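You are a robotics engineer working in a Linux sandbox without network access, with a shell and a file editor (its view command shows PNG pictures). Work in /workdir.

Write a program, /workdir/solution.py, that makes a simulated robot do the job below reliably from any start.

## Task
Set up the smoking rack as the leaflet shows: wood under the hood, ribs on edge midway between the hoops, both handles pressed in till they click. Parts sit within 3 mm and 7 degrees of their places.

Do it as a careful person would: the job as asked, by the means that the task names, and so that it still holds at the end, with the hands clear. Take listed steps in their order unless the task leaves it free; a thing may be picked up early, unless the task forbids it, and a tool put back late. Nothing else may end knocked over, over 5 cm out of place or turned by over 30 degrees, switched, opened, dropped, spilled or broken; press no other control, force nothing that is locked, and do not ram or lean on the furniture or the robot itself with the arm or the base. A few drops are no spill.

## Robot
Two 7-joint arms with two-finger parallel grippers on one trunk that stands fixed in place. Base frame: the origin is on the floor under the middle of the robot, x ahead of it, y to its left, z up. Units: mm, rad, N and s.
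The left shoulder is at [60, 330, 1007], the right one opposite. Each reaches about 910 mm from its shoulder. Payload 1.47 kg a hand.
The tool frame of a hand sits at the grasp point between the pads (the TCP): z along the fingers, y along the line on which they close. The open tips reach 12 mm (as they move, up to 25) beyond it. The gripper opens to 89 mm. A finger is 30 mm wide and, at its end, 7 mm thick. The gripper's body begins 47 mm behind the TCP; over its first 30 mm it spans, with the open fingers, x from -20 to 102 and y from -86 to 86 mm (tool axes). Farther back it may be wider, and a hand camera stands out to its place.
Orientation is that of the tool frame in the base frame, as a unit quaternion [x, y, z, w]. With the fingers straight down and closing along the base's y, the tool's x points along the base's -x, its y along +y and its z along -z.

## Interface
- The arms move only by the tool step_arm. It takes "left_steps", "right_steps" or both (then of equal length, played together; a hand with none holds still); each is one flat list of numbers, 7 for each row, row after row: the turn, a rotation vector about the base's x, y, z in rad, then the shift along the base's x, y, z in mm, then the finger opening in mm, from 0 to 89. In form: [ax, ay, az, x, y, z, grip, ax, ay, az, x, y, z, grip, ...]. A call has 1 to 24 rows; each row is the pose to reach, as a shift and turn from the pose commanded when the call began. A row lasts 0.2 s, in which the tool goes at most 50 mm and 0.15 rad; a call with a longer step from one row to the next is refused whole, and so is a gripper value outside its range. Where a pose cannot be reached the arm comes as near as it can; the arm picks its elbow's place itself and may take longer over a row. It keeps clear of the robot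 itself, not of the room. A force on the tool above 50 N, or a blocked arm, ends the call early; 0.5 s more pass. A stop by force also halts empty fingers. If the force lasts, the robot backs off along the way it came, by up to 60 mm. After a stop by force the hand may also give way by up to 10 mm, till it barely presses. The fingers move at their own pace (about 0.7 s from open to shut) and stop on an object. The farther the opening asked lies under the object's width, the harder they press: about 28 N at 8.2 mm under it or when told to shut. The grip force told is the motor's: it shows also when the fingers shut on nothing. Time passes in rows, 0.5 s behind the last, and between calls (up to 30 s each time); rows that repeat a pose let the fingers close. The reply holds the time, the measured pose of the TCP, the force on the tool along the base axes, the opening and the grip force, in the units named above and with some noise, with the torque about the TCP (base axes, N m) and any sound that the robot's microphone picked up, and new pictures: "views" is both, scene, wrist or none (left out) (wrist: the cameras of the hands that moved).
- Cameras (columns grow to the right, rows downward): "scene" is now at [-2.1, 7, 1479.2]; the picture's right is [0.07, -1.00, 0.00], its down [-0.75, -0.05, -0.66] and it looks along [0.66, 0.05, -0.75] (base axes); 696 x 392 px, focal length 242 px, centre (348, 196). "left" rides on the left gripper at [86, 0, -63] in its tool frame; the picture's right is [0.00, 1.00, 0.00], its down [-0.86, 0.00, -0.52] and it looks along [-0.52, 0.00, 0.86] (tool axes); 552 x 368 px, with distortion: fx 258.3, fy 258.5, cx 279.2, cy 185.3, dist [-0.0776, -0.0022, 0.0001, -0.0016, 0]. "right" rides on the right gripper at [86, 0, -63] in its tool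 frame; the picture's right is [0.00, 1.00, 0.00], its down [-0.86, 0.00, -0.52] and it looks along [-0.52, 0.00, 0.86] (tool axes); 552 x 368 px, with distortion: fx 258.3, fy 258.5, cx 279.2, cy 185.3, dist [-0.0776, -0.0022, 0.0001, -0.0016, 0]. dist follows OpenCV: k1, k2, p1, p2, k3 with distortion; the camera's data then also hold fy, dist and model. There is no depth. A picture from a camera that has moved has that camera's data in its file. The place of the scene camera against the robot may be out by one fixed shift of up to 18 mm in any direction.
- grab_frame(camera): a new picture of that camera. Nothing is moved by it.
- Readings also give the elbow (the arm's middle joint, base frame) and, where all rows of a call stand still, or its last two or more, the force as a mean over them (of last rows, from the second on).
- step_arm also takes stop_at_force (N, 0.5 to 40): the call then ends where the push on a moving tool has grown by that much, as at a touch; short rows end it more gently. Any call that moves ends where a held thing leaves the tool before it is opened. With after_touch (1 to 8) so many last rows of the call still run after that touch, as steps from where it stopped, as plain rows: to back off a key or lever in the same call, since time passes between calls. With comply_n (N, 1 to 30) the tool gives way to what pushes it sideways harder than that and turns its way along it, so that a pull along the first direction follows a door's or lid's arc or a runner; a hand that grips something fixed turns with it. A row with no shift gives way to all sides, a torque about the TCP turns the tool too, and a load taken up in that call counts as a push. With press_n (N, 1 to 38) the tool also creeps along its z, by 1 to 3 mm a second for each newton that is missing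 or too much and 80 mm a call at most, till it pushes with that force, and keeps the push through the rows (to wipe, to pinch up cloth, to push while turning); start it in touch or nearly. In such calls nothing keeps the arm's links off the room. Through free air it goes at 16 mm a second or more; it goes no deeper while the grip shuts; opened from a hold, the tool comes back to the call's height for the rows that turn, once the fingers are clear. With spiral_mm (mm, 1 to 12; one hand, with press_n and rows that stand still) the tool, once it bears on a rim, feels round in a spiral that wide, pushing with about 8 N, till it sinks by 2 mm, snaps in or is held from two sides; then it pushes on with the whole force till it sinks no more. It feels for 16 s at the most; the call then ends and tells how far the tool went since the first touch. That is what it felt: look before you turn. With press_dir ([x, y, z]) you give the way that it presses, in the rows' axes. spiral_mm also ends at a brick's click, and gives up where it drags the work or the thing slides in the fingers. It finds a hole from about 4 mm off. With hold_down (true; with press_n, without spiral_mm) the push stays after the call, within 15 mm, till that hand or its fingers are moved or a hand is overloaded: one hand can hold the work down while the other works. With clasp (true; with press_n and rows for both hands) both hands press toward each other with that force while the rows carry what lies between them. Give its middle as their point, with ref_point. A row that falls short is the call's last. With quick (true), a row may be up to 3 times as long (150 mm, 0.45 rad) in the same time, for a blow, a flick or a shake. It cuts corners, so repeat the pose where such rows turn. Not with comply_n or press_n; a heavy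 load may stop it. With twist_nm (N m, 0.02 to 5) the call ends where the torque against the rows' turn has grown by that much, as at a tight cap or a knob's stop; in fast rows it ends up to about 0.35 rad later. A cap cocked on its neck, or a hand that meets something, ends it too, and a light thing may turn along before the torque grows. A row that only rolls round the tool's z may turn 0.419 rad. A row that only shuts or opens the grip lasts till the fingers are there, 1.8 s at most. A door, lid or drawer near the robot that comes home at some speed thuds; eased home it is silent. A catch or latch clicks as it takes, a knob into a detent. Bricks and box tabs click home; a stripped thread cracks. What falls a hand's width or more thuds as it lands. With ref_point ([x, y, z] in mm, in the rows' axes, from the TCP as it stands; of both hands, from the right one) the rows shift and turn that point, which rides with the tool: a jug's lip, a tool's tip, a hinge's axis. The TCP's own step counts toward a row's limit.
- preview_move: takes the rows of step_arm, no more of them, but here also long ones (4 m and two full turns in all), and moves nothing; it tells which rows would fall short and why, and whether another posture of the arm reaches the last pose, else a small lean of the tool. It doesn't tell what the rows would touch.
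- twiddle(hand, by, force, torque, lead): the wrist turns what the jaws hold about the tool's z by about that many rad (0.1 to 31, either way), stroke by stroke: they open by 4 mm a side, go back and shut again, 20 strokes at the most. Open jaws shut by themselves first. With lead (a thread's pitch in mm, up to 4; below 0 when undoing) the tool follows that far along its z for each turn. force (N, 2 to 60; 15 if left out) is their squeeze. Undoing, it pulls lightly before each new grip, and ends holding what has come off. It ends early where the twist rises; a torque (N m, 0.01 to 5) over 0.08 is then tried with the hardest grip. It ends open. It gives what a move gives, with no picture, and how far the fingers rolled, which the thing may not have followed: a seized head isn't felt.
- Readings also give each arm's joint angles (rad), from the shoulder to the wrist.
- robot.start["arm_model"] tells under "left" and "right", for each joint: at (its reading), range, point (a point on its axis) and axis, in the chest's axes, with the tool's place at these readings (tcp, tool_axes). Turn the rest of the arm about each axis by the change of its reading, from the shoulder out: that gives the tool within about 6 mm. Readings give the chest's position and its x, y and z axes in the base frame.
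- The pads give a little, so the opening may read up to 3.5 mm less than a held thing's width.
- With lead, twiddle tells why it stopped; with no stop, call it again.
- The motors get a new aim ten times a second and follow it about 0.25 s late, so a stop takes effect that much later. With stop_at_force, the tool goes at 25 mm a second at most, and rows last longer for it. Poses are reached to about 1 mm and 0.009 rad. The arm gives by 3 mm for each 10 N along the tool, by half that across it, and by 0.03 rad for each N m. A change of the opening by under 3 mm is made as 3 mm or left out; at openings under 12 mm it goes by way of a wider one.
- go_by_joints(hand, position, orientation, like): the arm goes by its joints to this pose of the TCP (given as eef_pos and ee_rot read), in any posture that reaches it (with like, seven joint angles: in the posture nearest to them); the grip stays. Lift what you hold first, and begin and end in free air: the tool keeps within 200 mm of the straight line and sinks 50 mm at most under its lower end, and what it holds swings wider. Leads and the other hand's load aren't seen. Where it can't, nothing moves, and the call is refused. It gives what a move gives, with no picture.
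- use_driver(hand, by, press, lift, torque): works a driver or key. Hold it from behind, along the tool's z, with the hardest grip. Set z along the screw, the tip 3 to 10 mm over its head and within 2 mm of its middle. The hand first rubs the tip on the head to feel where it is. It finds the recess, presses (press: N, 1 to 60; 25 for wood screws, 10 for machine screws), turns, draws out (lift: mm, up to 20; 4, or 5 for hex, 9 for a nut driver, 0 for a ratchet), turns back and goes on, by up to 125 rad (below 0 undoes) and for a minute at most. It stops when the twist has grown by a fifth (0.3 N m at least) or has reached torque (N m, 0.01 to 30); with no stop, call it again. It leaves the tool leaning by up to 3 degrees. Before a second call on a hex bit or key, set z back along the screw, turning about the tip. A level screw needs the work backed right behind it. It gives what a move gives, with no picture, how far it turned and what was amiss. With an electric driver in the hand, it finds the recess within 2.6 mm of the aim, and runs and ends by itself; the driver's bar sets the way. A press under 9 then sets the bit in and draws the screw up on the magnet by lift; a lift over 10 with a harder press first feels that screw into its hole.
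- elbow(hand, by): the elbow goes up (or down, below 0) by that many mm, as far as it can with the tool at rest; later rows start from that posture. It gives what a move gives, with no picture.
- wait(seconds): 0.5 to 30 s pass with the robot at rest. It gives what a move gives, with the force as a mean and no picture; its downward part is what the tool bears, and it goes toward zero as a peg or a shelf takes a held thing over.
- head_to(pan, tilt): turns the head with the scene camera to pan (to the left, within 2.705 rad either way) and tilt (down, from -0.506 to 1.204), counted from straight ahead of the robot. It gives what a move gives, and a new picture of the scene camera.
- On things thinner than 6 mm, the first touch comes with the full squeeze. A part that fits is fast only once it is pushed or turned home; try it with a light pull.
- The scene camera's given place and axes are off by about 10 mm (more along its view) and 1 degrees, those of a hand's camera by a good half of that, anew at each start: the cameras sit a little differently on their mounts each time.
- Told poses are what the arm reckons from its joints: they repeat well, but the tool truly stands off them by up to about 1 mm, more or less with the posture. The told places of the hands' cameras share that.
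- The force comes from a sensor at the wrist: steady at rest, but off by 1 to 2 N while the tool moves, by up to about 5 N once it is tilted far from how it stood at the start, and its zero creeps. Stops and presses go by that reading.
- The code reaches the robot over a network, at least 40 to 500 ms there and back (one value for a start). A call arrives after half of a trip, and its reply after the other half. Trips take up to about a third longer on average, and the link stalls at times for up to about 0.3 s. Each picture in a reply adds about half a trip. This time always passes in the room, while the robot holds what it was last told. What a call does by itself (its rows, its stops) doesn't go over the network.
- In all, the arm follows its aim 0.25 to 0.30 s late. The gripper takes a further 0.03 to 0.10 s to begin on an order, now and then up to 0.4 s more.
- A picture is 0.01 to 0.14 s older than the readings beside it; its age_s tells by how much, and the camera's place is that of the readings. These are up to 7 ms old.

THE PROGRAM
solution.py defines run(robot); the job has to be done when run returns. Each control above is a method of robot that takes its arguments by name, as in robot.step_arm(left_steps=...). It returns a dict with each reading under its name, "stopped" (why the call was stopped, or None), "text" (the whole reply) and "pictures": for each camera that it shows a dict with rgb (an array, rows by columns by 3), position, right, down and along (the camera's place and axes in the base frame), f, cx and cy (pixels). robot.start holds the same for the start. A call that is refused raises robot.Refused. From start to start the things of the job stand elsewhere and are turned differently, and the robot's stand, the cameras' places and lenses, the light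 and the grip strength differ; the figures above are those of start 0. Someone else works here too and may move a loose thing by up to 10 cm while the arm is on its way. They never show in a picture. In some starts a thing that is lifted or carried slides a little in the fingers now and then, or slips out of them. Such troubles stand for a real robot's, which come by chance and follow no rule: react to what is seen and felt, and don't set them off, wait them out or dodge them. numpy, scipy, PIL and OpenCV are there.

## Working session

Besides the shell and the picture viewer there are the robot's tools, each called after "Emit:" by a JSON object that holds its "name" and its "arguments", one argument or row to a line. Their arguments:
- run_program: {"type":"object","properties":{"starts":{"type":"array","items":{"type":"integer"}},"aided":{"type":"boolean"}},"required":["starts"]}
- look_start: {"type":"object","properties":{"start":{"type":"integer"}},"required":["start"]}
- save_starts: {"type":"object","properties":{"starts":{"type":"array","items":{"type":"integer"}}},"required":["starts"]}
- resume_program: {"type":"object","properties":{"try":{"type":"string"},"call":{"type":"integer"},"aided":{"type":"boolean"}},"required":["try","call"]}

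Start 0 reads:
t: 0.0
left_eef_pos: [450.0, 360.8, 1046.2]
left_ee_rot: [0.0, 1.0, 0.0, 0.0]
left_ft_force: [0.0, 0.0, 0.0]
left_moment: [0.0, 0.0, 0.0]
left_opening: 88.7
left_gripper_force: 0.1
left_joint angles: [1.452, -0.913, -1.019, 2.054, -0.744, 1.655, -2.546]
left_elbow: [79.1, 549.1, 1208.0]
right_eef_pos: [415.7, -514.2, 1051.9]
right_ee_rot: [0.0, 1.0, 0.0, 0.0]
right_ft_force: [0.0, 0.0, 0.0]
right_moment: [0.0, 0.0, 0.0]
right_opening: 88.7
right_gripper_force: 0.0
right_joint angles: [-0.728, -0.274, 0.218, 2.073, 0.059, 1.337, 2.609]
right_elbow: [44.8, -301.9, 1302.9]
chest position: [-0.2, 0.0, 1007.0]
chest axes: [[1.0, 0.0, 0.0], [0.0, 1.0, 0.0], [0.0, 0.0, 1.0]]
head pan, tilt: [0.07, 0.848]
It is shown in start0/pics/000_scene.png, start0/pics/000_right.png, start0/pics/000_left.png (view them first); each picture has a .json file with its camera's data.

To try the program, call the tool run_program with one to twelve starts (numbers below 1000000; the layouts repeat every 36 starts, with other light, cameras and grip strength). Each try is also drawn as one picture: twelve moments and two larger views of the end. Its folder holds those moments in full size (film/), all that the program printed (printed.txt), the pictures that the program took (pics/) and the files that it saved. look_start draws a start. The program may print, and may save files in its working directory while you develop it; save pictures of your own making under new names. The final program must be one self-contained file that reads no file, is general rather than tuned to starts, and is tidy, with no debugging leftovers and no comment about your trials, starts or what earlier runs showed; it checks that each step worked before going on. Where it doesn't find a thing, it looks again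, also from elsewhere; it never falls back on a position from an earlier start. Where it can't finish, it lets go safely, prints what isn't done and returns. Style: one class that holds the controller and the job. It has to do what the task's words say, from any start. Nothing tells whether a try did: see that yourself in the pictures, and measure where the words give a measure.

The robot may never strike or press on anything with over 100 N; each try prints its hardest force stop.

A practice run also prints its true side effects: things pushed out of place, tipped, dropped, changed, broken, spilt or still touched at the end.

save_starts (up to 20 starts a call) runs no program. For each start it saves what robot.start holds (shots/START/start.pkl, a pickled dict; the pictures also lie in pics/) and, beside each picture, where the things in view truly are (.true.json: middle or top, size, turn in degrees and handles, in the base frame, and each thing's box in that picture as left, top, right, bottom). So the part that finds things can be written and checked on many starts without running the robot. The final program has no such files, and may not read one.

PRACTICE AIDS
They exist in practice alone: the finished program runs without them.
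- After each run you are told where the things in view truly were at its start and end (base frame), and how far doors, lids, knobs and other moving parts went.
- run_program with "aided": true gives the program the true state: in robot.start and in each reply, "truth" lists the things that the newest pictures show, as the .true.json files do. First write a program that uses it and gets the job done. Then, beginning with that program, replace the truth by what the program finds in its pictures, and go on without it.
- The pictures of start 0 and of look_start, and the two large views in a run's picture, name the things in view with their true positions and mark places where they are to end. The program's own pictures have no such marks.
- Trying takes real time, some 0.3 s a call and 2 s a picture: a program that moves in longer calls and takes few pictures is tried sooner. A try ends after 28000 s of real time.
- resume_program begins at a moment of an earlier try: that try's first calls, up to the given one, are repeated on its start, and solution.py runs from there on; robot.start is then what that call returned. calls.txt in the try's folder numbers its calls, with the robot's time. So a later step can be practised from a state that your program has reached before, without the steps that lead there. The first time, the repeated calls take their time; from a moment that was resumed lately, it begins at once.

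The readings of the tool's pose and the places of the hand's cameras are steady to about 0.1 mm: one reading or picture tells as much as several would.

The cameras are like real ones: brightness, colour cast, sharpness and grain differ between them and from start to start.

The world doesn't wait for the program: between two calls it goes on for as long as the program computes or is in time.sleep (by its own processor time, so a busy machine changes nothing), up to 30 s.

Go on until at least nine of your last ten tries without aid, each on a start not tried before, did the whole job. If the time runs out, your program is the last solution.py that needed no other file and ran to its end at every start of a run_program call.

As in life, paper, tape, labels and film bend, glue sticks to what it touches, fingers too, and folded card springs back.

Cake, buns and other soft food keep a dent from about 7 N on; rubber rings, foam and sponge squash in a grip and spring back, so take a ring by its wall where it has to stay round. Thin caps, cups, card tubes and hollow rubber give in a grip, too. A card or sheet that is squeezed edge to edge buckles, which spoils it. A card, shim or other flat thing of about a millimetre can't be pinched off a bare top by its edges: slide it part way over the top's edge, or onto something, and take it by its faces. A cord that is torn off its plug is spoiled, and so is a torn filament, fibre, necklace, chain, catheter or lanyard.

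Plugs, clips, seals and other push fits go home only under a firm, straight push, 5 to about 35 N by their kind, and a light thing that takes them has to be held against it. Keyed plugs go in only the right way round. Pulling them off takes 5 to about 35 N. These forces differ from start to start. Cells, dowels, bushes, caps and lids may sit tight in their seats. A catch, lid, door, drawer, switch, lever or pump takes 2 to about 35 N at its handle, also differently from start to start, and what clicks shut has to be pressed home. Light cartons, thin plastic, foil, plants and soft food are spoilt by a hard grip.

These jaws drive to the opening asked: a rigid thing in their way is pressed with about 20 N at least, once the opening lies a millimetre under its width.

```bash
cd /workdir; ls -laR . | head -50; cat start0/pics/*.json
```

```text
.:
total 16
drwxr-xr-x  4 agent agent 4096 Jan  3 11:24 .
drwxr-xr-x 22 root  root  4096 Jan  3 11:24 ..
drwxr-xr-x  2 agent agent 4096 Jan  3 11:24 pics
drwxr-xr-x  3 agent agent 4096 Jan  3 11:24 start0

./pics:
total 8
drwxr-xr-x 2 agent agent 4096 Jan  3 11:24 .
drwxr-xr-x 4 agent agent 4096 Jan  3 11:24 ..

./start0:
total 12
drwxr-xr-x 3 agent agent 4096 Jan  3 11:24 .
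drwxr-xr-x 4 agent agent 4096 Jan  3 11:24 ..
drwxr-xr-x 2 agent agent 4096 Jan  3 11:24 pics

./start0/pics:
total 936
drwxr-xr-x 2 agent agent   4096 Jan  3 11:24 .
drwxr-xr-x 3 agent agent   4096 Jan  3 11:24 ..
-rw-r--r-- 1 agent agent    275 Jan  1  1970 000_left.json
-rw-r--r-- 1 agent agent 273989 Jan  1  1970 000_left.png
-rw-r--r-- 1 agent agent    276 Jan  1  1970 000_right.json
-rw-r--r-- 1 agent agent 237925 Jan  1  1970 000_right.png
-rw-r--r-- 1 agent agent    191 Jan  1  1970 000_scene.json
-rw-r--r-- 1 agent agent 420941 Jan  1  1970 000_scene.png
{"position": [364.5, 361.1, 1109.0], "right": [0.0003, 1.0, -0.0002], "down": [0.8555, -0.0002, 0.5178], "along": [0.5178, -0.0003, -0.8555], "f": 258.3, "cx": 279.2, "cy": 185.3, "fy": 258.5, "dist": [-0.0776, -0.0022, 0.0001, -0.0016, 0], "model": "radial", "age_s": 0.101}{"position": [330.8, -513.7, 1115.5], "right": [0.0007, 1.0, -0.0005], "down": [0.8557, -0.0003, 0.5176], "along": [0.5176, -0.0007, -0.8557], "f": 258.3, "cx": 279.2, "cy": 185.3, "fy": 258.5, "dist": [-0.0776, -0.0022, 0.0001, -0.0016, 0], "model": "radial", "age_s": 0.093}{"position": [-2.1, 7.0, 1479.2], "right": [0.0696, -0.9976, 0.0], "down": [-0.7486, -0.0522, -0.661], "along": [0.6594, 0.046, -0.7504], "f": 242.0, "cx": 348.0, "cy": 196.0, "age_s": 0.082}
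```

View /workdir/start0/pics/000_scene.png

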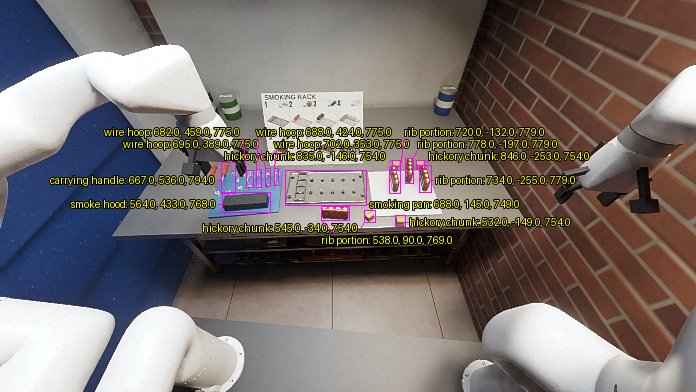

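View /workdir/start0/pics/000_right.png

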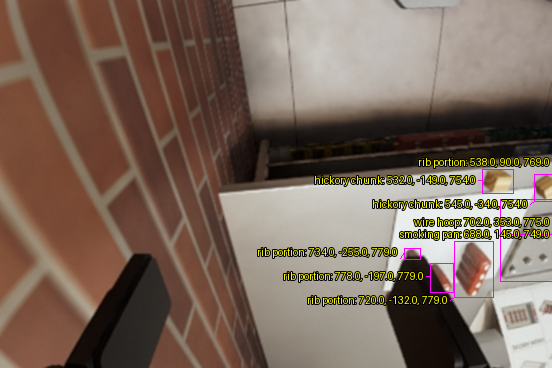

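View /workdir/start0/pics/000_left.png

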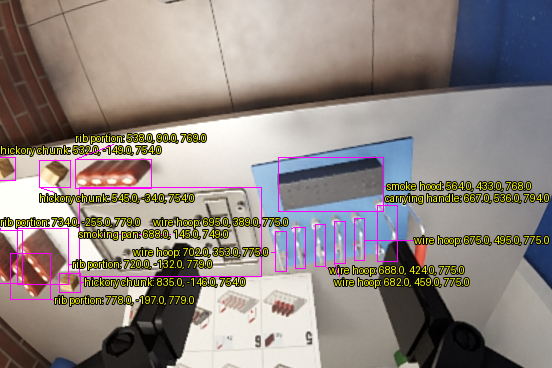

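Emit:
{"name": "save_starts", "arguments": {
  "starts": [0,1,2,3,4,5,6,7,8,9,10,11]
}}

```text
shots/0: start.pkl, pics/000_scene.true.json, pics/000_right.true.json, pics/000_left.true.json
shots/1: start.pkl, pics/000_scene.true.json, pics/000_right.true.json, pics/000_left.true.json
shots/2: start.pkl, pics/000_scene.true.json, pics/000_right.true.json, pics/000_left.true.json
shots/3: start.pkl, pics/000_scene.true.json, pics/000_right.true.json, pics/000_left.true.json
shots/4: start.pkl, pics/000_scene.true.json, pics/000_right.true.json, pics/000_left.true.json
shots/5: start.pkl, pics/000_scene.true.json, pics/000_right.true.json, pics/000_left.true.json
shots/6: start.pkl, pics/000_scene.true.json, pics/000_right.true.json, pics/000_left.true.json
shots/7: start.pkl, pics/000_scene.true.json, pics/000_right.true.json, pics/000_left.true.json
shots/8: start.pkl, pics/000_scene.true.json, pics/000_right.true.json, pics/000_left.true.json
shots/9: start.pkl, pics/000_scene.true.json, pics/000_right.true.json, pics/000_left.true.json
shots/10: start.pkl, pics/000_scene.true.json, pics/000_right.true.json, pics/000_left.true.json
shots/11: start.pkl, pics/000_scene.true.json, pics/000_right.true.json, pics/000_left.true.json
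```

```bash
cd /workdir; ls -R shots/0; cat shots/0/pics/000_scene.true.json; echo; python -c "
import pickle
d=pickle.load(open('shots/0/start.pkl','rb'))
for k,v in d.items():
    if k=='pictures':
        for c,p in v.items(): print(c,{a:(b if a!='rgb' else b.shape) for a,b in p.items()})
    else: print(k,':',v)
"; nproc; free -g; python -c "import cv2,scipy,numpy,sys;print(cv2.__version__,scipy.__version__,numpy.__version__,sys.version)"; pip list 2>/dev/null
```

```text
shots/0:
pics
start.pkl

shots/0/pics:
000_left.json
000_left.png
000_left.true.json
000_right.json
000_right.png
000_right.true.json
000_scene.json
000_scene.png
000_scene.true.json
{"time_s": 0.0, "things": [{"name": "smoking pan", "centre": [688.0, 145.0, 749.0], "size": [320.0, 180.0, 19.0], "yaw": -84.0, "tilt": 0, "foot_top_z": [740.0, 759.0], "box": [285, 170, 366, 205]}, {"name": "hickory chunk", "centre": [532.0, -149.0, 754.0], "size": [29.0, 29.0, 29.0], "yaw": 95.0, "tilt": 90, "foot_top_z": [740.0, 769.0], "box": [395, 215, 405, 226]}, {"name": "hickory chunk", "centre": [545.0, -34.0, 754.0], "size": [29.0, 29.0, 29.0], "yaw": -48.0, "tilt": 0, "foot_top_z": [740.0, 769.0], "box": [364, 210, 375, 222]}, {"name": "hickory chunk", "centre": [835.0, -146.0, 754.0], "size": [29.0, 29.0, 29.0], "yaw": -107.0, "tilt": 90, "foot_top_z": [740.0, 769.0], "box": [392, 160, 400, 170]}, {"name": "hickory chunk", "centre": [846.0, -253.0, 754.0], "size": [29.0, 29.0, 29.0], "yaw": 173.0, "tilt": 90, "foot_top_z": [740.0, 769.0], "box": [416, 160, 424, 169]}, {"name": "smoke hood", "centre": [564.0, 433.0, 768.0], "size": [49.0, 159.0, 37.0], "yaw": 11.0, "tilt": 0, "foot_top_z": [750.0, 787.0], "box": [222, 192, 270, 212]}, {"name": "wire hoop", "centre": [702.0, 353.0, 775.0], "size": [6.0, 77.0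, 50.0], "yaw": -79.0, "tilt": 0, "foot_top_z": [750.0, 800.0], "box": [274, 168, 278, 185]}, {"name": "wire hoop", "centre": [695.0, 389.0, 775.0], "size": [6.0, 77.0, 50.0], "yaw": -79.0, "tilt": 0, "foot_top_z": [750.0, 800.0], "box": [265, 168, 270, 186]}, {"name": "wire hoop", "centre": [688.0, 424.0, 775.0], "size": [6.0, 77.0, 50.0], "yaw": -79.0, "tilt": 0, "foot_top_z": [750.0, 800.0], "box": [256, 169, 261, 187]}, {"name": "wire hoop", "centre": [682.0, 459.0, 775.0], "size": [6.0, 77.0, 50.0], "yaw": -79.0, "tilt": 0, "foot_top_z": [750.0, 800.0], "box": [246, 170, 253, 187]}, {"name": "wire hoop", "centre": [675.0, 495.0, 775.0], "size": [6.0, 77.0, 50.0], "yaw": -79.0, "tilt": 0, "foot_top_z": [750.0, 800.0]}, {"name": "rib portion", "centre": [538.0, 90.0, 769.0], "size": [24.0, 100.0, 58.0], "yaw": 1.0, "tilt": 0, "foot_top_z": [740.0, 798.0], "box": [321, 206, 349, 220]}, {"name": "rib portion", "centre": [720.0, -132.0, 779.0], "size": [24.0, 100.0, 58.0], "yaw": -83.0, "tilt": 0, "foot_top_z": [750.0, 808.0], "box": [389, 166, 400, 193]}, {"name": "rib portion", "centre": [778.0, -197.0, 779.0], "size": [24.0, 100.0, 58.0], "yaw": -93.0, "tilt": 0, "foot_top_z": [750.0, 808.0], "box": [405, 158, 413, 183]}, {"name": "rib portion", "centre": [734.0, -255.0, 779.0], "size": [24.0, 100.0, 58.0], "yaw": -87.0, "tilt": 0, "foot_top_z": [750.0, 808.0], "box": [419, 165, 431, 192]}, {"name": "carrying handle", "centre": [667.0, 536.0, 794.0], "size": [16.0, 117.0, 88.0], "yaw": -79.0, "tilt": 0, "foot_top_z": [750.0, 838.0], "box": [221, 162, 235, 193]}]}
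stopped : None
text : t: 0.0
left_eef_pos: [450.0, 360.8, 1046.2]
left_ee_rot: [0.0, 1.0, 0.0, 0.0]
left_ft_force: [0.0, 0.0, 0.0]
left_moment: [0.0, 0.0, 0.0]
left_opening: 88.7
left_gripper_force: 0.1
left_joint angles: [1.452, -0.913, -1.019, 2.054, -0.744, 1.655, -2.546]
left_elbow: [79.1, 549.1, 1208.0]
right_eef_pos: [415.7, -514.2, 1051.9]
right_ee_rot: [0.0, 1.0, 0.0, 0.0]
right_ft_force: [0.0, 0.0, 0.0]
right_moment: [0.0, 0.0, 0.0]
right_opening: 88.7
right_gripper_force: 0.0
right_joint angles: [-0.728, -0.274, 0.218, 2.073, 0.059, 1.337, 2.609]
right_elbow: [44.8, -301.9, 1302.9]
chest position: [-0.2, 0.0, 1007.0]
chest axes: [[1.0, 0.0, 0.0], [0.0, 1.0, 0.0], [0.0, 0.0, 1.0]]
head pan, tilt: [0.07, 0.848]
t : 0.0
left_eef_pos : [450.0, 360.8, 1046.2]
left_ee_rot : [0.0, 1.0, 0.0, 0.0]
left_ft_force : [0.0, 0.0, 0.0]
left_moment : [0.0, 0.0, 0.0]
left_opening : 88.7
left_gripper_force : 0.1
left_joint angles : [1.452, -0.913, -1.019, 2.054, -0.744, 1.655, -2.546]
left_elbow : [79.1, 549.1, 1208.0]
right_eef_pos : [415.7, -514.2, 1051.9]
right_ee_rot : [0.0, 1.0, 0.0, 0.0]
right_ft_force : [0.0, 0.0, 0.0]
right_moment : [0.0, 0.0, 0.0]
right_opening : 88.7
right_gripper_force : 0.0
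right_joint angles : [-0.728, -0.274, 0.218, 2.073, 0.059, 1.337, 2.609]
right_elbow : [44.8, -301.9, 1302.9]
chest position : [-0.2, 0.0, 1007.0]
chest axes : [[1.0, 0.0, 0.0], [0.0, 1.0, 0.0], [0.0, 0.0, 1.0]]
head pan, tilt : [0.07, 0.848]
scene {'position': array([  -2.1,    7. , 1479.2]), 'right': array([ 0.0696, -0.9976,  0.    ]), 'down': array([-0.7486, -0.0522, -0.661 ]), 'along': array([ 0.6594,  0.046 , -0.7504]), 'f': 242.0, 'cx': 348.0, 'cy': 196.0, 'age_s': 0.082, 'rgb': (392, 696, 3)}
right {'position': array([ 330.8, -513.7, 1115.5]), 'right': array([ 7.e-04,  1.e+00, -5.e-04]), 'down': array([ 8.557e-01, -3.000e-04,  5.176e-01]), 'along': array([ 5.176e-01, -7.000e-04, -8.557e-01]), 'f': 258.3, 'cx': 279.2, 'cy': 185.3, 'fy': 258.5, 'dist': array([-0.0776, -0.0022,  0.0001, -0.0016,  0.    ]), 'model': 'radial', 'age_s': 0.093, 'rgb': (368, 552, 3)}
left {'position': array([ 364.5,  361.1, 1109. ]), 'right': array([ 3.e-04,  1.e+00, -2.e-04]), 'down': array([ 8.555e-01, -2.000e-04,  5.178e-01]), 'along': array([ 5.178e-01, -3.000e-04, -8.555e-01]), 'f': 258.3, 'cx': 279.2, 'cy': 185.3, 'fy': 258.5, 'dist': array([-0.0776, -0.0022,  0.0001, -0.0016,  0.    ]), 'model': 'radial', 'age_s': 0.101, 'rgb': (368, 552, 3)}
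arm_model : {'left': {'at': [1.45264, -0.91333, -1.01892, 2.05513, -0.74299, 1.65387, -2.54574], 'range': [[-3.05433, 3.05433], [-2.02458, 2.05949], [-3.05433, 3.05433], [-0.05236, 3.15905], [-3.05433, 3.05433], [-1.65806, 3.10669], [-3.05433, 3.05433]], 'point': [[60.0, 330.0, 0.0], [60.0, 330.0, 0.0], [32.7, 560.3, 179.1], [79.0, 548.9, 200.9], [387.1, 403.5, 286.1], [387.1, 403.5, 286.1], [450.1, 361.0, 189.1]], 'axis': [[0.0, 0.0, -1.0], [0.993, 0.1179, 0.0], [0.0933, -0.786, -0.6112], [0.4593, 0.5786, -0.674], [-0.8252, 0.5587, -0.0827], [0.5606, 0.8281, 0.0002], [0.0, -0.0003, 1.0]], 'slides': [False, False, False, False, False, False, False], 'tcp': [450.1, 361.0, 39.3], 'tool_axes': [[-1.0, -0.0008, 0.0], [-0.0008, 1.0, 0.0003], [0.0, 0.0003, -1.0]]}, 'right': {'at': [-0.72815, -0.27402, 0.21817, 2.07328, 0.06004, 1.33675, 2.60944], 'range': [[-3.05433, 3.05433], [-2.02458, 2.05949], [-3.05433, 3.05433], [-0.05236, 3.15905], [-3.05433, 3.05433], [-1.65806, 3.10669], [-3.05433, 3.05433]], 'point': [[60.0, -330.0, 0.0], [60.0, -330.0, 0.0], [0.8, -277.2, 282.1], [45.2, -301.6, 295.9], [350.2, -475.7, 291.7], [350.2, -475.7, 291.7], [415.6, -514.2, 194.7]], 'axis': [[0.0, 0.0, 1.0], [0.6655, 0.7464, 0.0], [-0.202, 0.1801, 0.9627], [0.4943, 0.8673, -0.0586], [0.8383, -0.4934, -0.2321], [0.5072, 0.8618, -0.0001], [-0.0003, 0.0, -1.0]], 'slides': [False, False, False, False, False, False, False], 'tcp': [415.6, -514.2, 44.9], 'tool_axes': [[-1.0, -0.0002, 0.0003], [-0.0002, 1.0, 0.0], [-0.0003, 0.0, -1.0]]}}
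2
               total        used        free      shared  buff/cache   available
Mem:               3           0           3           0           0           3
Swap:              0           0           0
4.12.0 1.16.1 2.3.5 3.13.15 (main, Aug  5 2026, 12:25:43) [GCC 15.3.0]
```

```bash
cd /workdir; mkdir -p v; cat > crop.py <<'E'
import sys,cv2
def crop(src,dst,x0,y0,x1,y1,s):
    im=cv2.imread(src)[y0:y1,x0:x1]
    cv2.imwrite(dst,cv2.resize(im,None,fx=s,fy=s,interpolation=cv2.INTER_CUBIC))
if __name__=='__main__':
    a=sys.argv
    crop(a[1],a[2],*map(int,a[3:7]),float(a[7]))
E
python crop.py shots/0/pics/000_scene.png v/a.png 190 80 470 240 5
python crop.py shots/0/pics/000_left.png v/b.png 0 0 552 368 2.5
python - <<'E'
import cv2,numpy as np
ims=[cv2.resize(cv2.imread(f'/workdir/shots/{i}/pics/000_scene.png')[60:280,130:570],None,fx=1.4,fy=1.4,interpolation=cv2.INTER_CUBIC) for i in range(12)]
cv2.imwrite('/workdir/v/c.png',np.vstack([np.hstack(ims[i*3:i*3+3]) for i in range(4)]))
E
```

```text
(no output)
```

View /workdir/v/a.png

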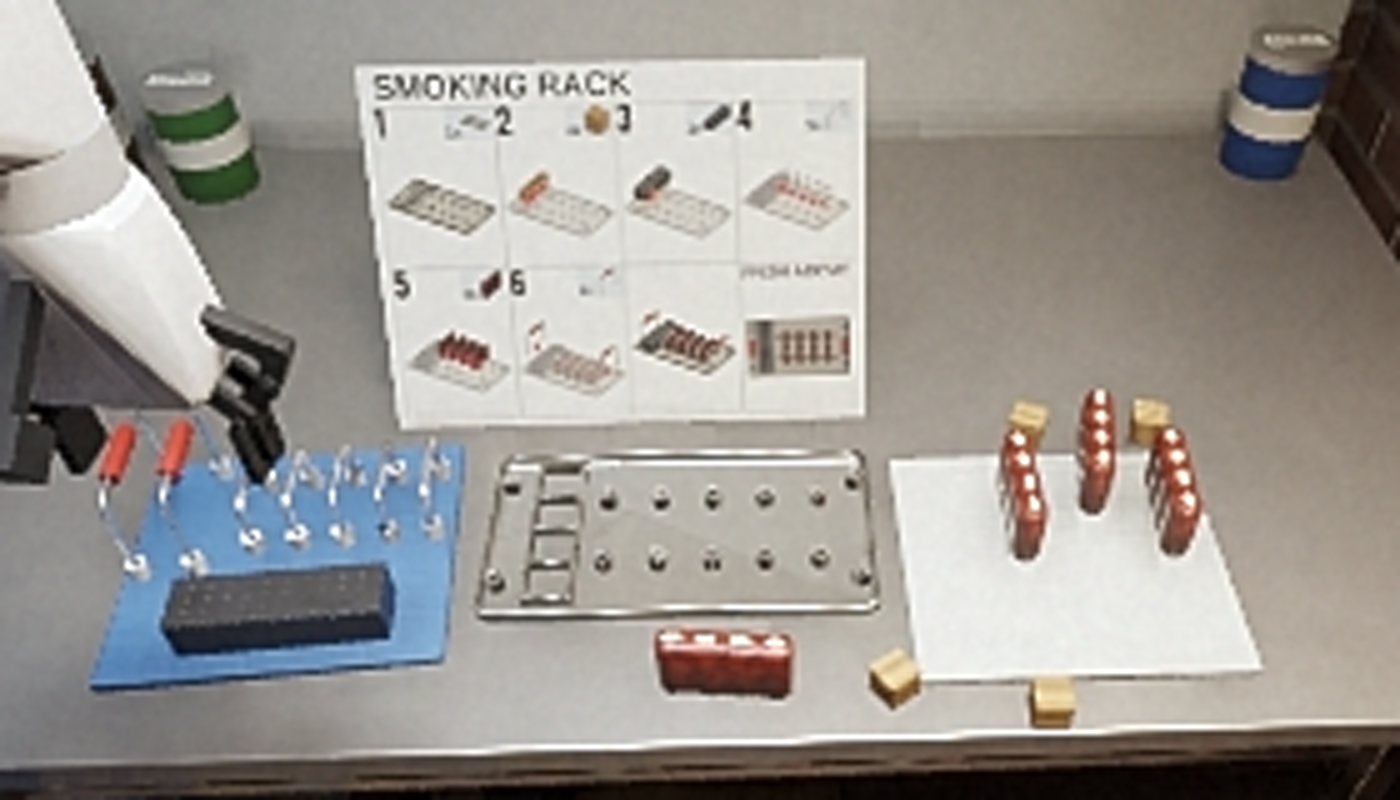

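View /workdir/v/b.png

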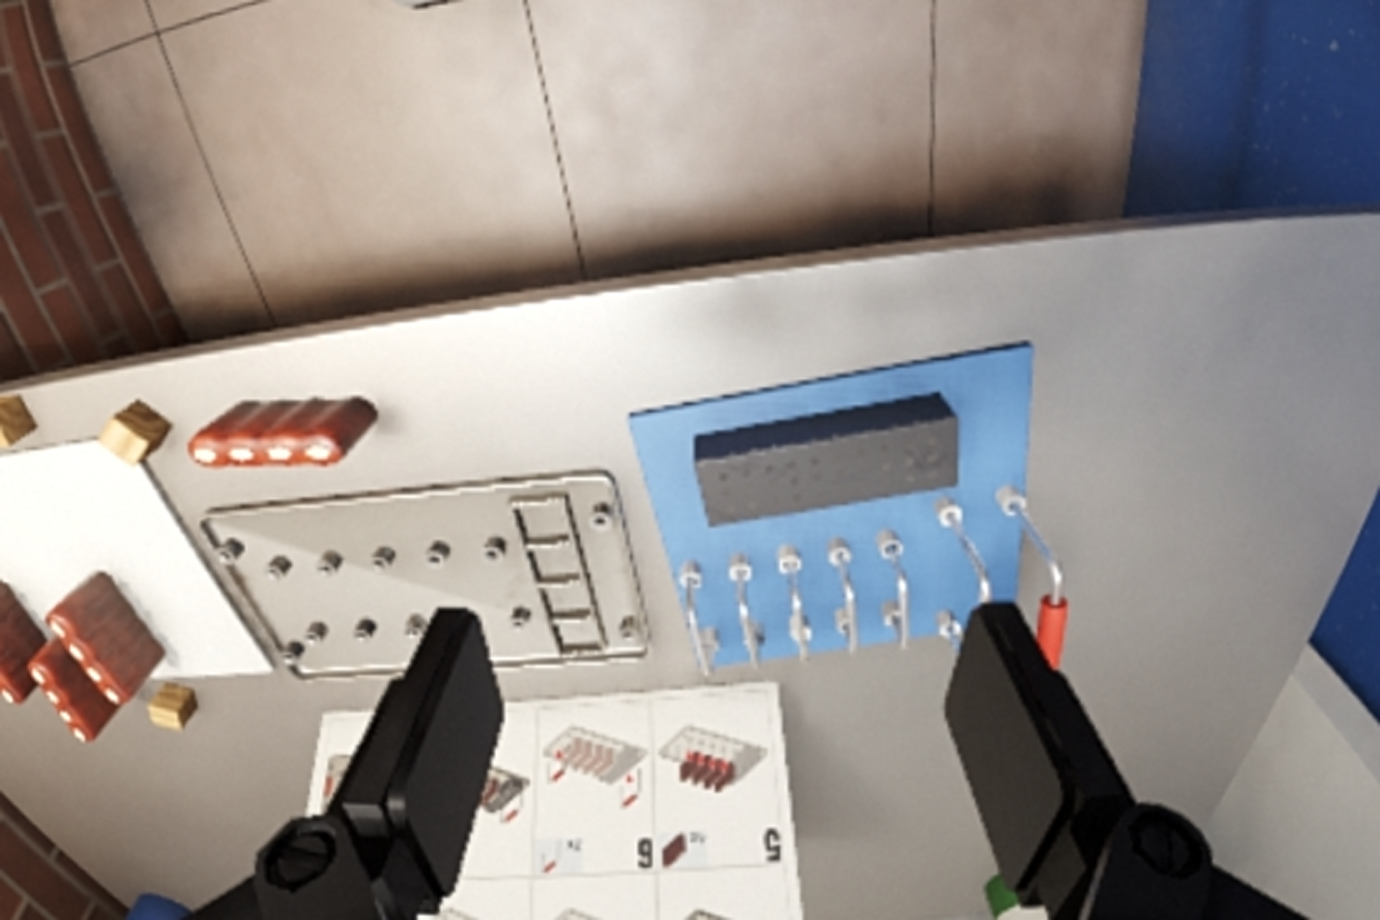

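View /workdir/v/c.png

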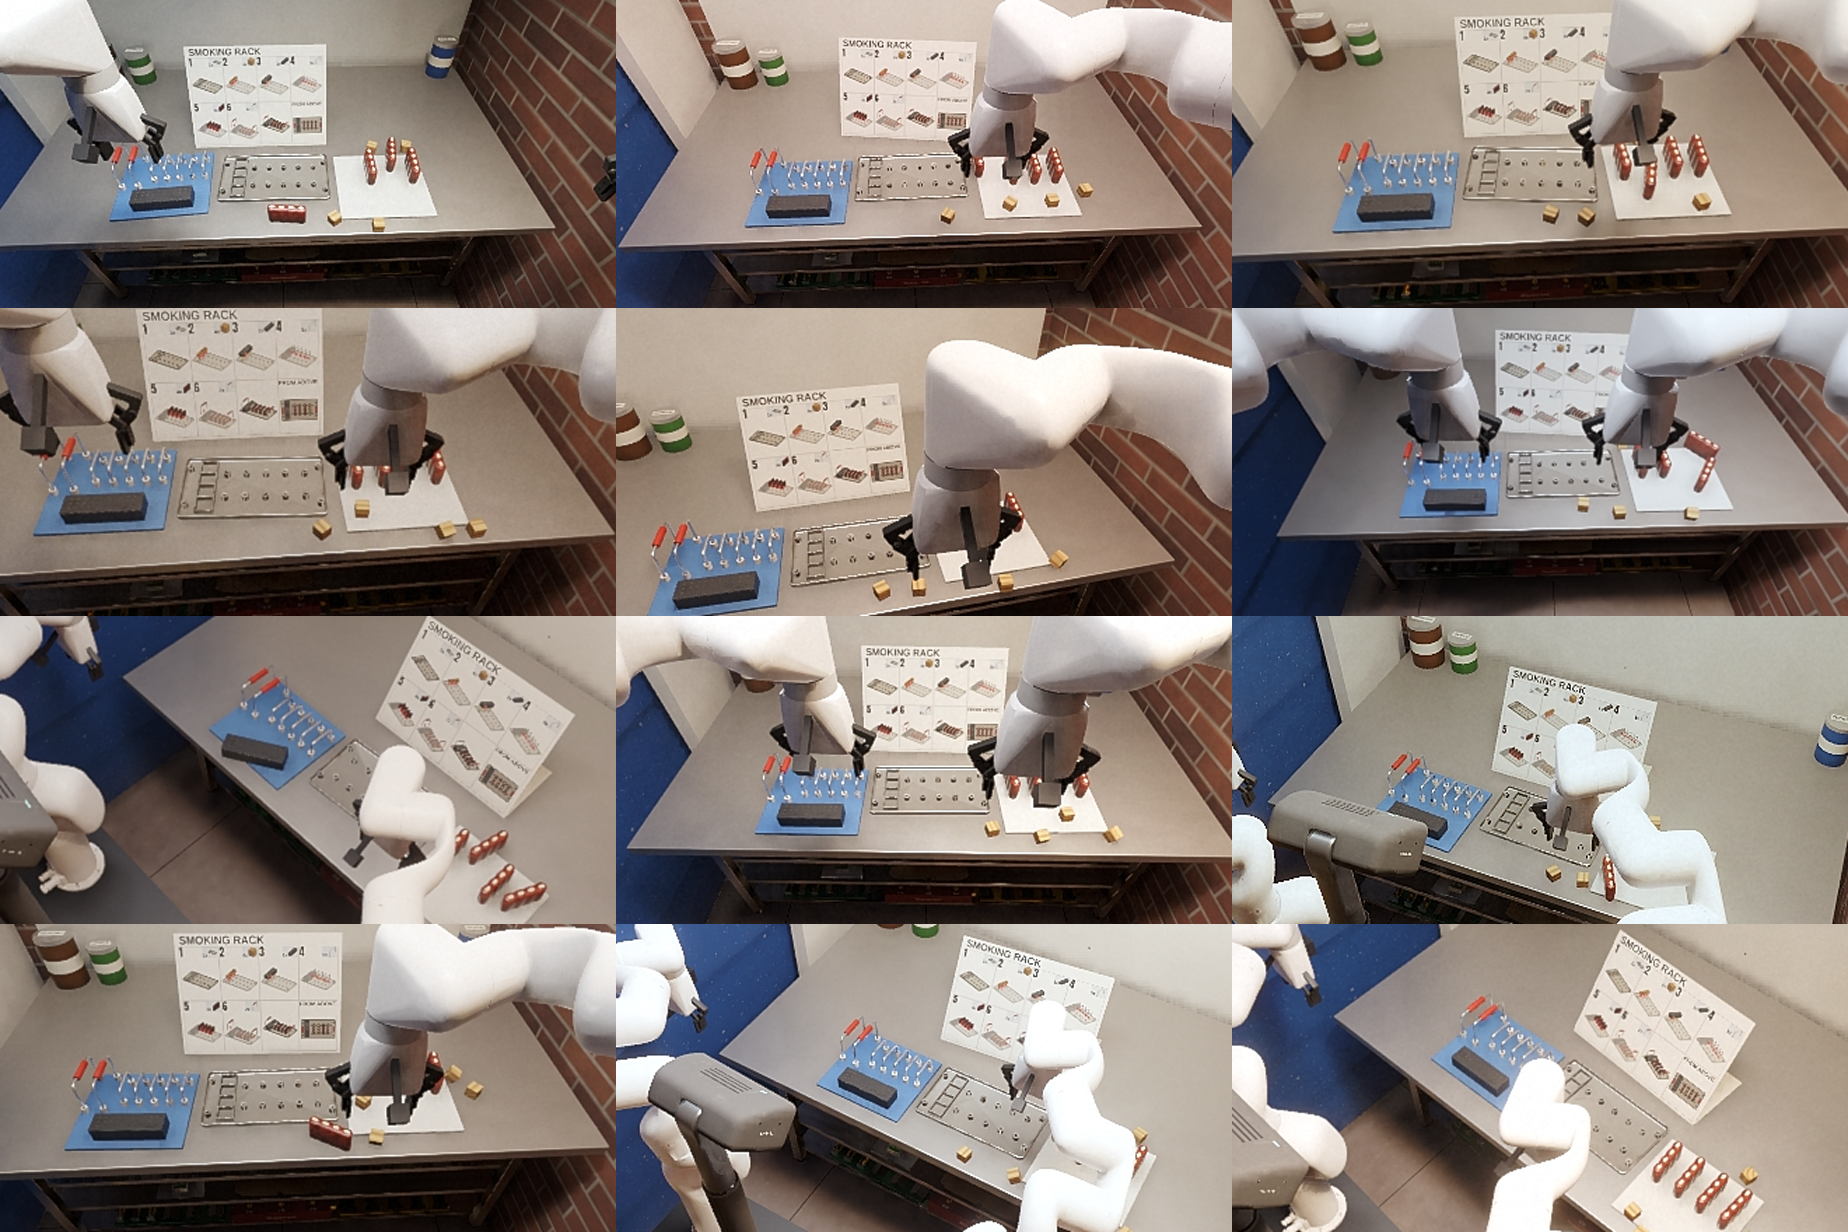

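Emit:
{"name": "save_starts", "arguments": {
  "starts": [12,13,14,15,16,17,18,19,20,21,22,23,24,25,26,27,28,29,30,31]
}}

```text
shots/12: start.pkl, pics/000_scene.true.json, pics/000_right.true.json, pics/000_left.true.json
shots/13: start.pkl, pics/000_scene.true.json, pics/000_right.true.json, pics/000_left.true.json
shots/14: start.pkl, pics/000_scene.true.json, pics/000_right.true.json, pics/000_left.true.json
shots/15: start.pkl, pics/000_scene.true.json, pics/000_right.true.json, pics/000_left.true.json
shots/16: start.pkl, pics/000_scene.true.json, pics/000_right.true.json, pics/000_left.true.json
shots/17: start.pkl, pics/000_scene.true.json, pics/000_right.true.json, pics/000_left.true.json
shots/18: start.pkl, pics/000_scene.true.json, pics/000_right.true.json, pics/000_left.true.json
shots/19: start.pkl, pics/000_scene.true.json, pics/000_right.true.json, pics/000_left.true.json
shots/20: start.pkl, pics/000_scene.true.json, pics/000_right.true.json, pics/000_left.true.json
shots/21: start.pkl, pics/000_scene.true.json, pics/000_right.true.json, pics/000_left.true.json
shots/22: start.pkl, pics/000_scene.true.json, pics/000_right.true.json, pics/000_left.true.json
shots/23: start.pkl, pics/000_scene.true.json, pics/000_right.true.json, pics/000_left.true.json
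shots/24: start.pkl, pics/000_scene.true.json, pics/000_right.true.json, pics/000_left.true.json
shots/25: start.pkl, pics/000_scene.true.json, pics/000_right.true.json, pics/000_left.true.json
shots/26: start.pkl, pics/000_scene.true.json, pics/000_right.true.json, pics/000_left.true.json
shots/27: start.pkl, pics/000_scene.true.json, pics/000_right.true.json, pics/000_left.true.json
shots/28: start.pkl, pics/000_scene.true.json, pics/000_right.true.json, pics/000_left.true.json
shots/29: start.pkl, pics/000_scene.true.json, pics/000_right.true.json, pics/000_left.true.json
shots/30: start.pkl, pics/000_scene.true.json, pics/000_right.true.json, pics/000_left.true.json
shots/31: start.pkl, pics/000_scene.true.json, pics/000_right.true.json, pics/000_left.true.json
```

Emit:
{"name": "save_starts", "arguments": {
  "starts": [32,33,34,35,36,37,42,72]
}}

```text
shots/32: start.pkl, pics/000_scene.true.json, pics/000_right.true.json, pics/000_left.true.json
shots/33: start.pkl, pics/000_scene.true.json, pics/000_right.true.json, pics/000_left.true.json
shots/34: start.pkl, pics/000_scene.true.json, pics/000_right.true.json, pics/000_left.true.json
shots/35: start.pkl, pics/000_scene.true.json, pics/000_right.true.json, pics/000_left.true.json
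shots/36: start.pkl, pics/000_scene.true.json, pics/000_right.true.json, pics/000_left.true.json
shots/37: start.pkl, pics/000_scene.true.json, pics/000_right.true.json, pics/000_left.true.json
shots/42: start.pkl, pics/000_scene.true.json, pics/000_right.true.json, pics/000_left.true.json
shots/72: start.pkl, pics/000_scene.true.json, pics/000_right.true.json, pics/000_left.true.json
```

```bash
cd /workdir; python - <<'E'
import cv2,numpy as np,json,pickle
for k,rng in enumerate([range(12,24),range(24,36)]):
    ims=[cv2.resize(cv2.imread(f'/workdir/shots/{i}/pics/000_scene.png'),(620,349),interpolation=cv2.INTER_AREA) for i in rng]
    cv2.imwrite(f'/workdir/v/c{k}.png',np.vstack([np.hstack(ims[i*3:i*3+3]) for i in range(4)]))
for i in list(range(38))+[42,72]:
    d=pickle.load(open(f'shots/{i}/start.pkl','rb'))
    T={}
    for c in ['scene','left','right']:
        for t in json.load(open(f'shots/{i}/pics/000_{c}.true.json'))['things']:
            T[(t['name'],tuple(t['centre']))]=t
    by={}
    for (n,c),t in T.items(): by.setdefault(n,[]).append(t)
    p=d['pictures']['scene']
    s=lambda n:[(*[int(x) for x in t['centre']],int(t['yaw'])) for t in by.get(n,[])][:1]
    print(i,'cam',p['position'].round(),p['f'],p['rgb'].shape[:2],'hf',d['pictures']['left']['f'],'pan',s('smoking pan'),'hood',s('smoke hood'),{n[:4]:len(v) for n,v in by.items()}, 'head' , d.get('head pan, tilt'))
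E
```

```text
0 cam [  -2.    7. 1479.] 242.0 (392, 696) hf 258.3 pan [(688, 145, 749, -84)] hood [(564, 433, 768, 11)] {'smok': 1, 'hick': 4, 'wire': 5, 'rib ': 4, 'carr': 1} head [0.07, 0.848]
1 cam [-1.000e+00 -6.000e+00  1.481e+03] 253.2 (392, 696) hf 258.3 pan [(706, -5, 749, -90)] hood [(589, 292, 768, -1)] {'smok': 1, 'hick': 4, 'wire': 5, 'rib ': 4, 'carr': 1} head [-0.058, 0.831]
2 cam [  -3.  -17. 1479.] 292.4 (392, 696) hf 258.3 pan [(702, -110, 749, -101)] hood [(628, 205, 768, -7)] {'smok': 1, 'hick': 4, 'wire': 5, 'rib ': 4, 'carr': 1} head [-0.169, 0.846]
3 cam [-1.000e+00 -6.000e+00  1.481e+03] 319.9 (392, 696) hf 258.3 pan [(681, 59, 749, -91)] hood [(611, 363, 768, 1)] {'smok': 1, 'hick': 4, 'wire': 5, 'rib ': 4, 'carr': 1} head [-0.054, 0.833]
4 cam [   7.  -20. 1496.] 293.7 (392, 696) hf 258.3 pan [(725, -8, 749, -89)] hood [(636, 296, 768, 0)] {'smok': 1, 'hick': 4, 'wire': 5, 'rib ': 4, 'carr': 1} head [-0.182, 0.693]
5 cam [  -5.    5. 1476.] 243.4 (392, 696) hf 258.3 pan [(683, -33, 749, -85)] hood [(548, 246, 768, -176)] {'smok': 1, 'hick': 4, 'wire': 5, 'rib ': 4, 'carr': 1} head [0.052, 0.883]
6 cam [-126. -618. 2301.] 538.5 (392, 696) hf 258.3 pan [(701, -20, 749, 93)] hood [(559, 276, 768, 30)] {'smok': 1, 'hick': 4, 'wire': 5, 'rib ': 4, 'carr': 1} head None
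7 cam [  -2.   10. 1479.] 257.1 (392, 696) hf 258.3 pan [(704, 43, 749, -85)] hood [(568, 334, 768, 3)] {'smok': 1, 'hick': 4, 'wire': 5, 'rib ': 4, 'carr': 1} head [0.101, 0.848]
8 cam [-574. -429. 2228.] 538.5 (392, 696) hf 258.3 pan [(723, -19, 749, -98)] hood [(621, 307, 768, -9)] {'smok': 1, 'hick': 4, 'wire': 5, 'rib ': 4, 'carr': 1} head None
9 cam [-1.000e+00 -5.000e+00  1.481e+03] 297.9 (392, 696) hf 258.3 pan [(716, 51, 749, -89)] hood [(612, 358, 768, -2)] {'smok': 1, 'hick': 4, 'wire': 5, 'rib ': 4, 'carr': 1} head [-0.052, 0.829]
10 cam [-437. -557. 2295.] 538.5 (392, 696) hf 258.3 pan [(689, -41, 749, -90)] hood [(588, 257, 768, 0)] {'smok': 1, 'hick': 4, 'wire': 5, 'rib ': 4, 'carr': 1} head None
11 cam [-134. -600. 2296.] 538.5 (392, 696) hf 258.3 pan [(708, 61, 749, -88)] hood [(581, 353, 768, 4)] {'smok': 1, 'hick': 4, 'wire': 5, 'rib ': 4, 'carr': 1} head None
12 cam [  -4.  -22. 1480.] 305.2 (392, 696) hf 258.3 pan [(690, -139, 749, -97)] hood [(615, 174, 768, -5)] {'smok': 1, 'hick': 4, 'wire': 5, 'rib ': 4, 'carr': 1} head [-0.223, 0.838]
13 cam [-1.00e+00  0.00e+00  1.48e+03] 312.0 (392, 696) hf 258.3 pan [(668, -3, 749, -86)] hood [(572, 310, 768, -2)] {'smok': 1, 'hick': 4, 'wire': 5, 'rib ': 4, 'carr': 1} head [0.005, 0.843]
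14 cam [  -0.   -9. 1482.] 278.9 (392, 696) hf 258.3 pan [(699, -30, 749, -93)] hood [(624, 278, 768, -4)] {'smok': 1, 'hick': 4, 'wire': 5, 'rib ': 4, 'carr': 1} head [-0.089, 0.824]
15 cam [-1.000e+00 -4.000e+00  1.481e+03] 305.3 (392, 696) hf 258.3 pan [(624, -101, 749, -91)] hood [(567, 216, 768, -3)] {'smok': 1, 'hick': 4, 'wire': 5, 'rib ': 4, 'carr': 1} head [-0.037, 0.831]
16 cam [-240. -571. 2170.] 538.5 (392, 696) hf 258.3 pan [(704, 57, 749, -89)] hood [(591, 354, 768, 3)] {'smok': 1, 'hick': 4, 'wire': 5, 'rib ': 4, 'carr': 1} head None
17 cam [-1.000e+00  1.000e+01  1.481e+03] 238.2 (392, 696) hf 258.3 pan [(721, 20, 749, -88)] hood [(618, 320, 768, 0)] {'smok': 1, 'hick': 4, 'wire': 5, 'rib ': 4, 'carr': 1} head [0.099, 0.829]
18 cam [  -2.    2. 1480.] 250.2 (392, 696) hf 258.3 pan [(698, -5, 749, -93)] hood [(610, 309, 768, -1)] {'smok': 1, 'hick': 4, 'wire': 5, 'rib ': 4, 'carr': 1} head [0.019, 0.845]
19 cam [   0.    7. 1483.] 249.8 (392, 696) hf 258.3 pan [(695, 21, 749, -87)] hood [(576, 336, 768, -4)] {'smok': 1, 'hick': 4, 'wire': 5, 'rib ': 4, 'carr': 1} head [0.068, 0.813]
20 cam [-506. -468. 2260.] 538.5 (392, 696) hf 258.3 pan [(683, 40, 749, -91)] hood [(581, 347, 768, -4)] {'smok': 1, 'hick': 4, 'wire': 5, 'rib ': 4, 'carr': 1} head None
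21 cam [-1.00e+00  2.00e+00  1.48e+03] 262.6 (392, 696) hf 258.3 pan [(705, 50, 749, -86)] hood [(563, 341, 768, 4)] {'smok': 1, 'hick': 4, 'wire': 5, 'rib ': 4, 'carr': 1} head [0.023, 0.84]
22 cam [  -0.   -6. 1482.] 291.6 (392, 696) hf 258.3 pan [(700, -25, 749, -96)] hood [(648, 288, 768, -6)] {'smok': 1, 'hick': 4, 'wire': 5, 'rib ': 4, 'carr': 1} head [-0.058, 0.826]
23 cam [-1.000e+00 -1.400e+01  1.481e+03] 315.9 (392, 696) hf 258.3 pan [(704, -104, 749, -88)] hood [(578, 202, 768, 1)] {'smok': 1, 'hick': 4, 'wire': 5, 'rib ': 4, 'carr': 1} head [-0.134, 0.827]
24 cam [-1.000e+00 -7.000e+00  1.481e+03] 324.9 (392, 696) hf 258.3 pan [(707, -29, 749, -84)] hood [(581, 276, 768, 0)] {'smok': 1, 'hick': 3, 'wire': 5, 'rib ': 4, 'carr': 2} head [-0.07, 0.834]
25 cam [  -3.   -4. 1478.] 235.1 (392, 696) hf 258.3 pan [(692, -6, 749, -97)] hood [(602, 309, 768, -6)] {'smok': 1, 'hick': 4, 'wire': 5, 'rib ': 4, 'carr': 1} head [-0.038, 0.859]
26 cam [-1.00e+00 -7.00e+00  1.48e+03] 261.9 (392, 696) hf 258.3 pan [(727, -9, 749, -90)] hood [(607, 303, 768, -5)] {'smok': 1, 'hick': 4, 'wire': 5, 'rib ': 4, 'carr': 1} head [-0.07, 0.836]
27 cam [  -2.  -17. 1481.] 237.2 (392, 696) hf 258.3 pan [(722, -127, 749, -93)] hood [(595, 184, 768, -3)] {'smok': 1, 'hick': 4, 'wire': 5, 'rib ': 3, 'carr': 2} head [-0.168, 0.834]
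28 cam [ -68. -660. 2112.] 538.5 (392, 696) hf 258.3 pan [(685, 36, 749, -86)] hood [(557, 346, 768, -2)] {'smok': 1, 'hick': 4, 'wire': 5, 'rib ': 4, 'carr': 1} head None
29 cam [  -2.   -4. 1479.] 234.4 (392, 696) hf 258.3 pan [(708, 14, 749, -85)] hood [(585, 310, 768, -13)] {'smok': 1, 'hick': 4, 'wire': 5, 'rib ': 4, 'carr': 1} head [-0.035, 0.848]
30 cam [ 1.000e+00 -5.000e+00  1.483e+03] 248.6 (392, 696) hf 258.3 pan [(737, -98, 749, -86)] hood [(606, 208, 768, 1)] {'smok': 1, 'hick': 4, 'wire': 5, 'rib ': 4, 'carr': 1} head [-0.051, 0.813]
31 cam [  -2.   -7. 1479.] 302.6 (392, 696) hf 258.3 pan [(669, -88, 749, -81)] hood [(552, 211, 768, 4)] {'smok': 1, 'hick': 4, 'wire': 5, 'rib ': 4, 'carr': 1} head [-0.073, 0.848]
32 cam [  -2.   -3. 1480.] 238.1 (392, 696) hf 258.3 pan [(706, 20, 749, -91)] hood [(613, 326, 768, -2)] {'smok': 1, 'hick': 4, 'wire': 5, 'rib ': 4, 'carr': 1} head [-0.031, 0.843]
33 cam [  -2.   -6. 1480.] 316.5 (392, 696) hf 258.3 pan [(713, -74, 749, -97)] hood [(614, 260, 768, -12)] {'smok': 1, 'hick': 4, 'wire': 5, 'rib ': 4, 'carr': 1} head [-0.056, 0.846]
34 cam [  10.   -6. 1500.] 288.9 (392, 696) hf 258.3 pan [(712, 7, 749, -93)] hood [(611, 331, 768, 0)] {'smok': 1, 'hick': 4, 'wire': 5, 'rib ': 4, 'carr': 1} head [-0.058, 0.658]
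35 cam [  -3.  -23. 1481.] 304.6 (392, 696) hf 258.3 pan [(702, -140, 749, -96)] hood [(605, 167, 768, -1)] {'smok': 1, 'hick': 3, 'wire': 5, 'rib ': 4, 'carr': 2} head [-0.232, 0.831]
36 cam [-391. -450. 2319.] 538.5 (392, 696) hf 258.3 pan [(688, 145, 749, -84)] hood [(564, 433, 768, 11)] {'smok': 1, 'hick': 4, 'wire': 5, 'rib ': 4, 'carr': 1} head None
37 cam [   3.  -32. 1494.] 244.2 (392, 696) hf 258.3 pan [(706, -5, 749, -90)] hood [(589, 292, 768, -1)] {'smok': 1, 'hick': 4, 'wire': 5, 'rib ': 4, 'carr': 1} head [-0.293, 0.707]
42 cam [  -2.   -6. 1480.] 261.5 (392, 696) hf 258.3 pan [(701, -20, 749, 93)] hood [(559, 276, 768, 30)] {'smok': 1, 'hick': 4, 'wire': 5, 'rib ': 4, 'carr': 1} head [-0.056, 0.843]
72 cam [  -2.   14. 1480.] 305.5 (392, 696) hf 258.3 pan [(688, 145, 749, -84)] hood [(564, 433, 768, 11)] {'smok': 1, 'hick': 4, 'wire': 5, 'rib ': 4, 'carr': 1} head [0.141, 0.836]
```

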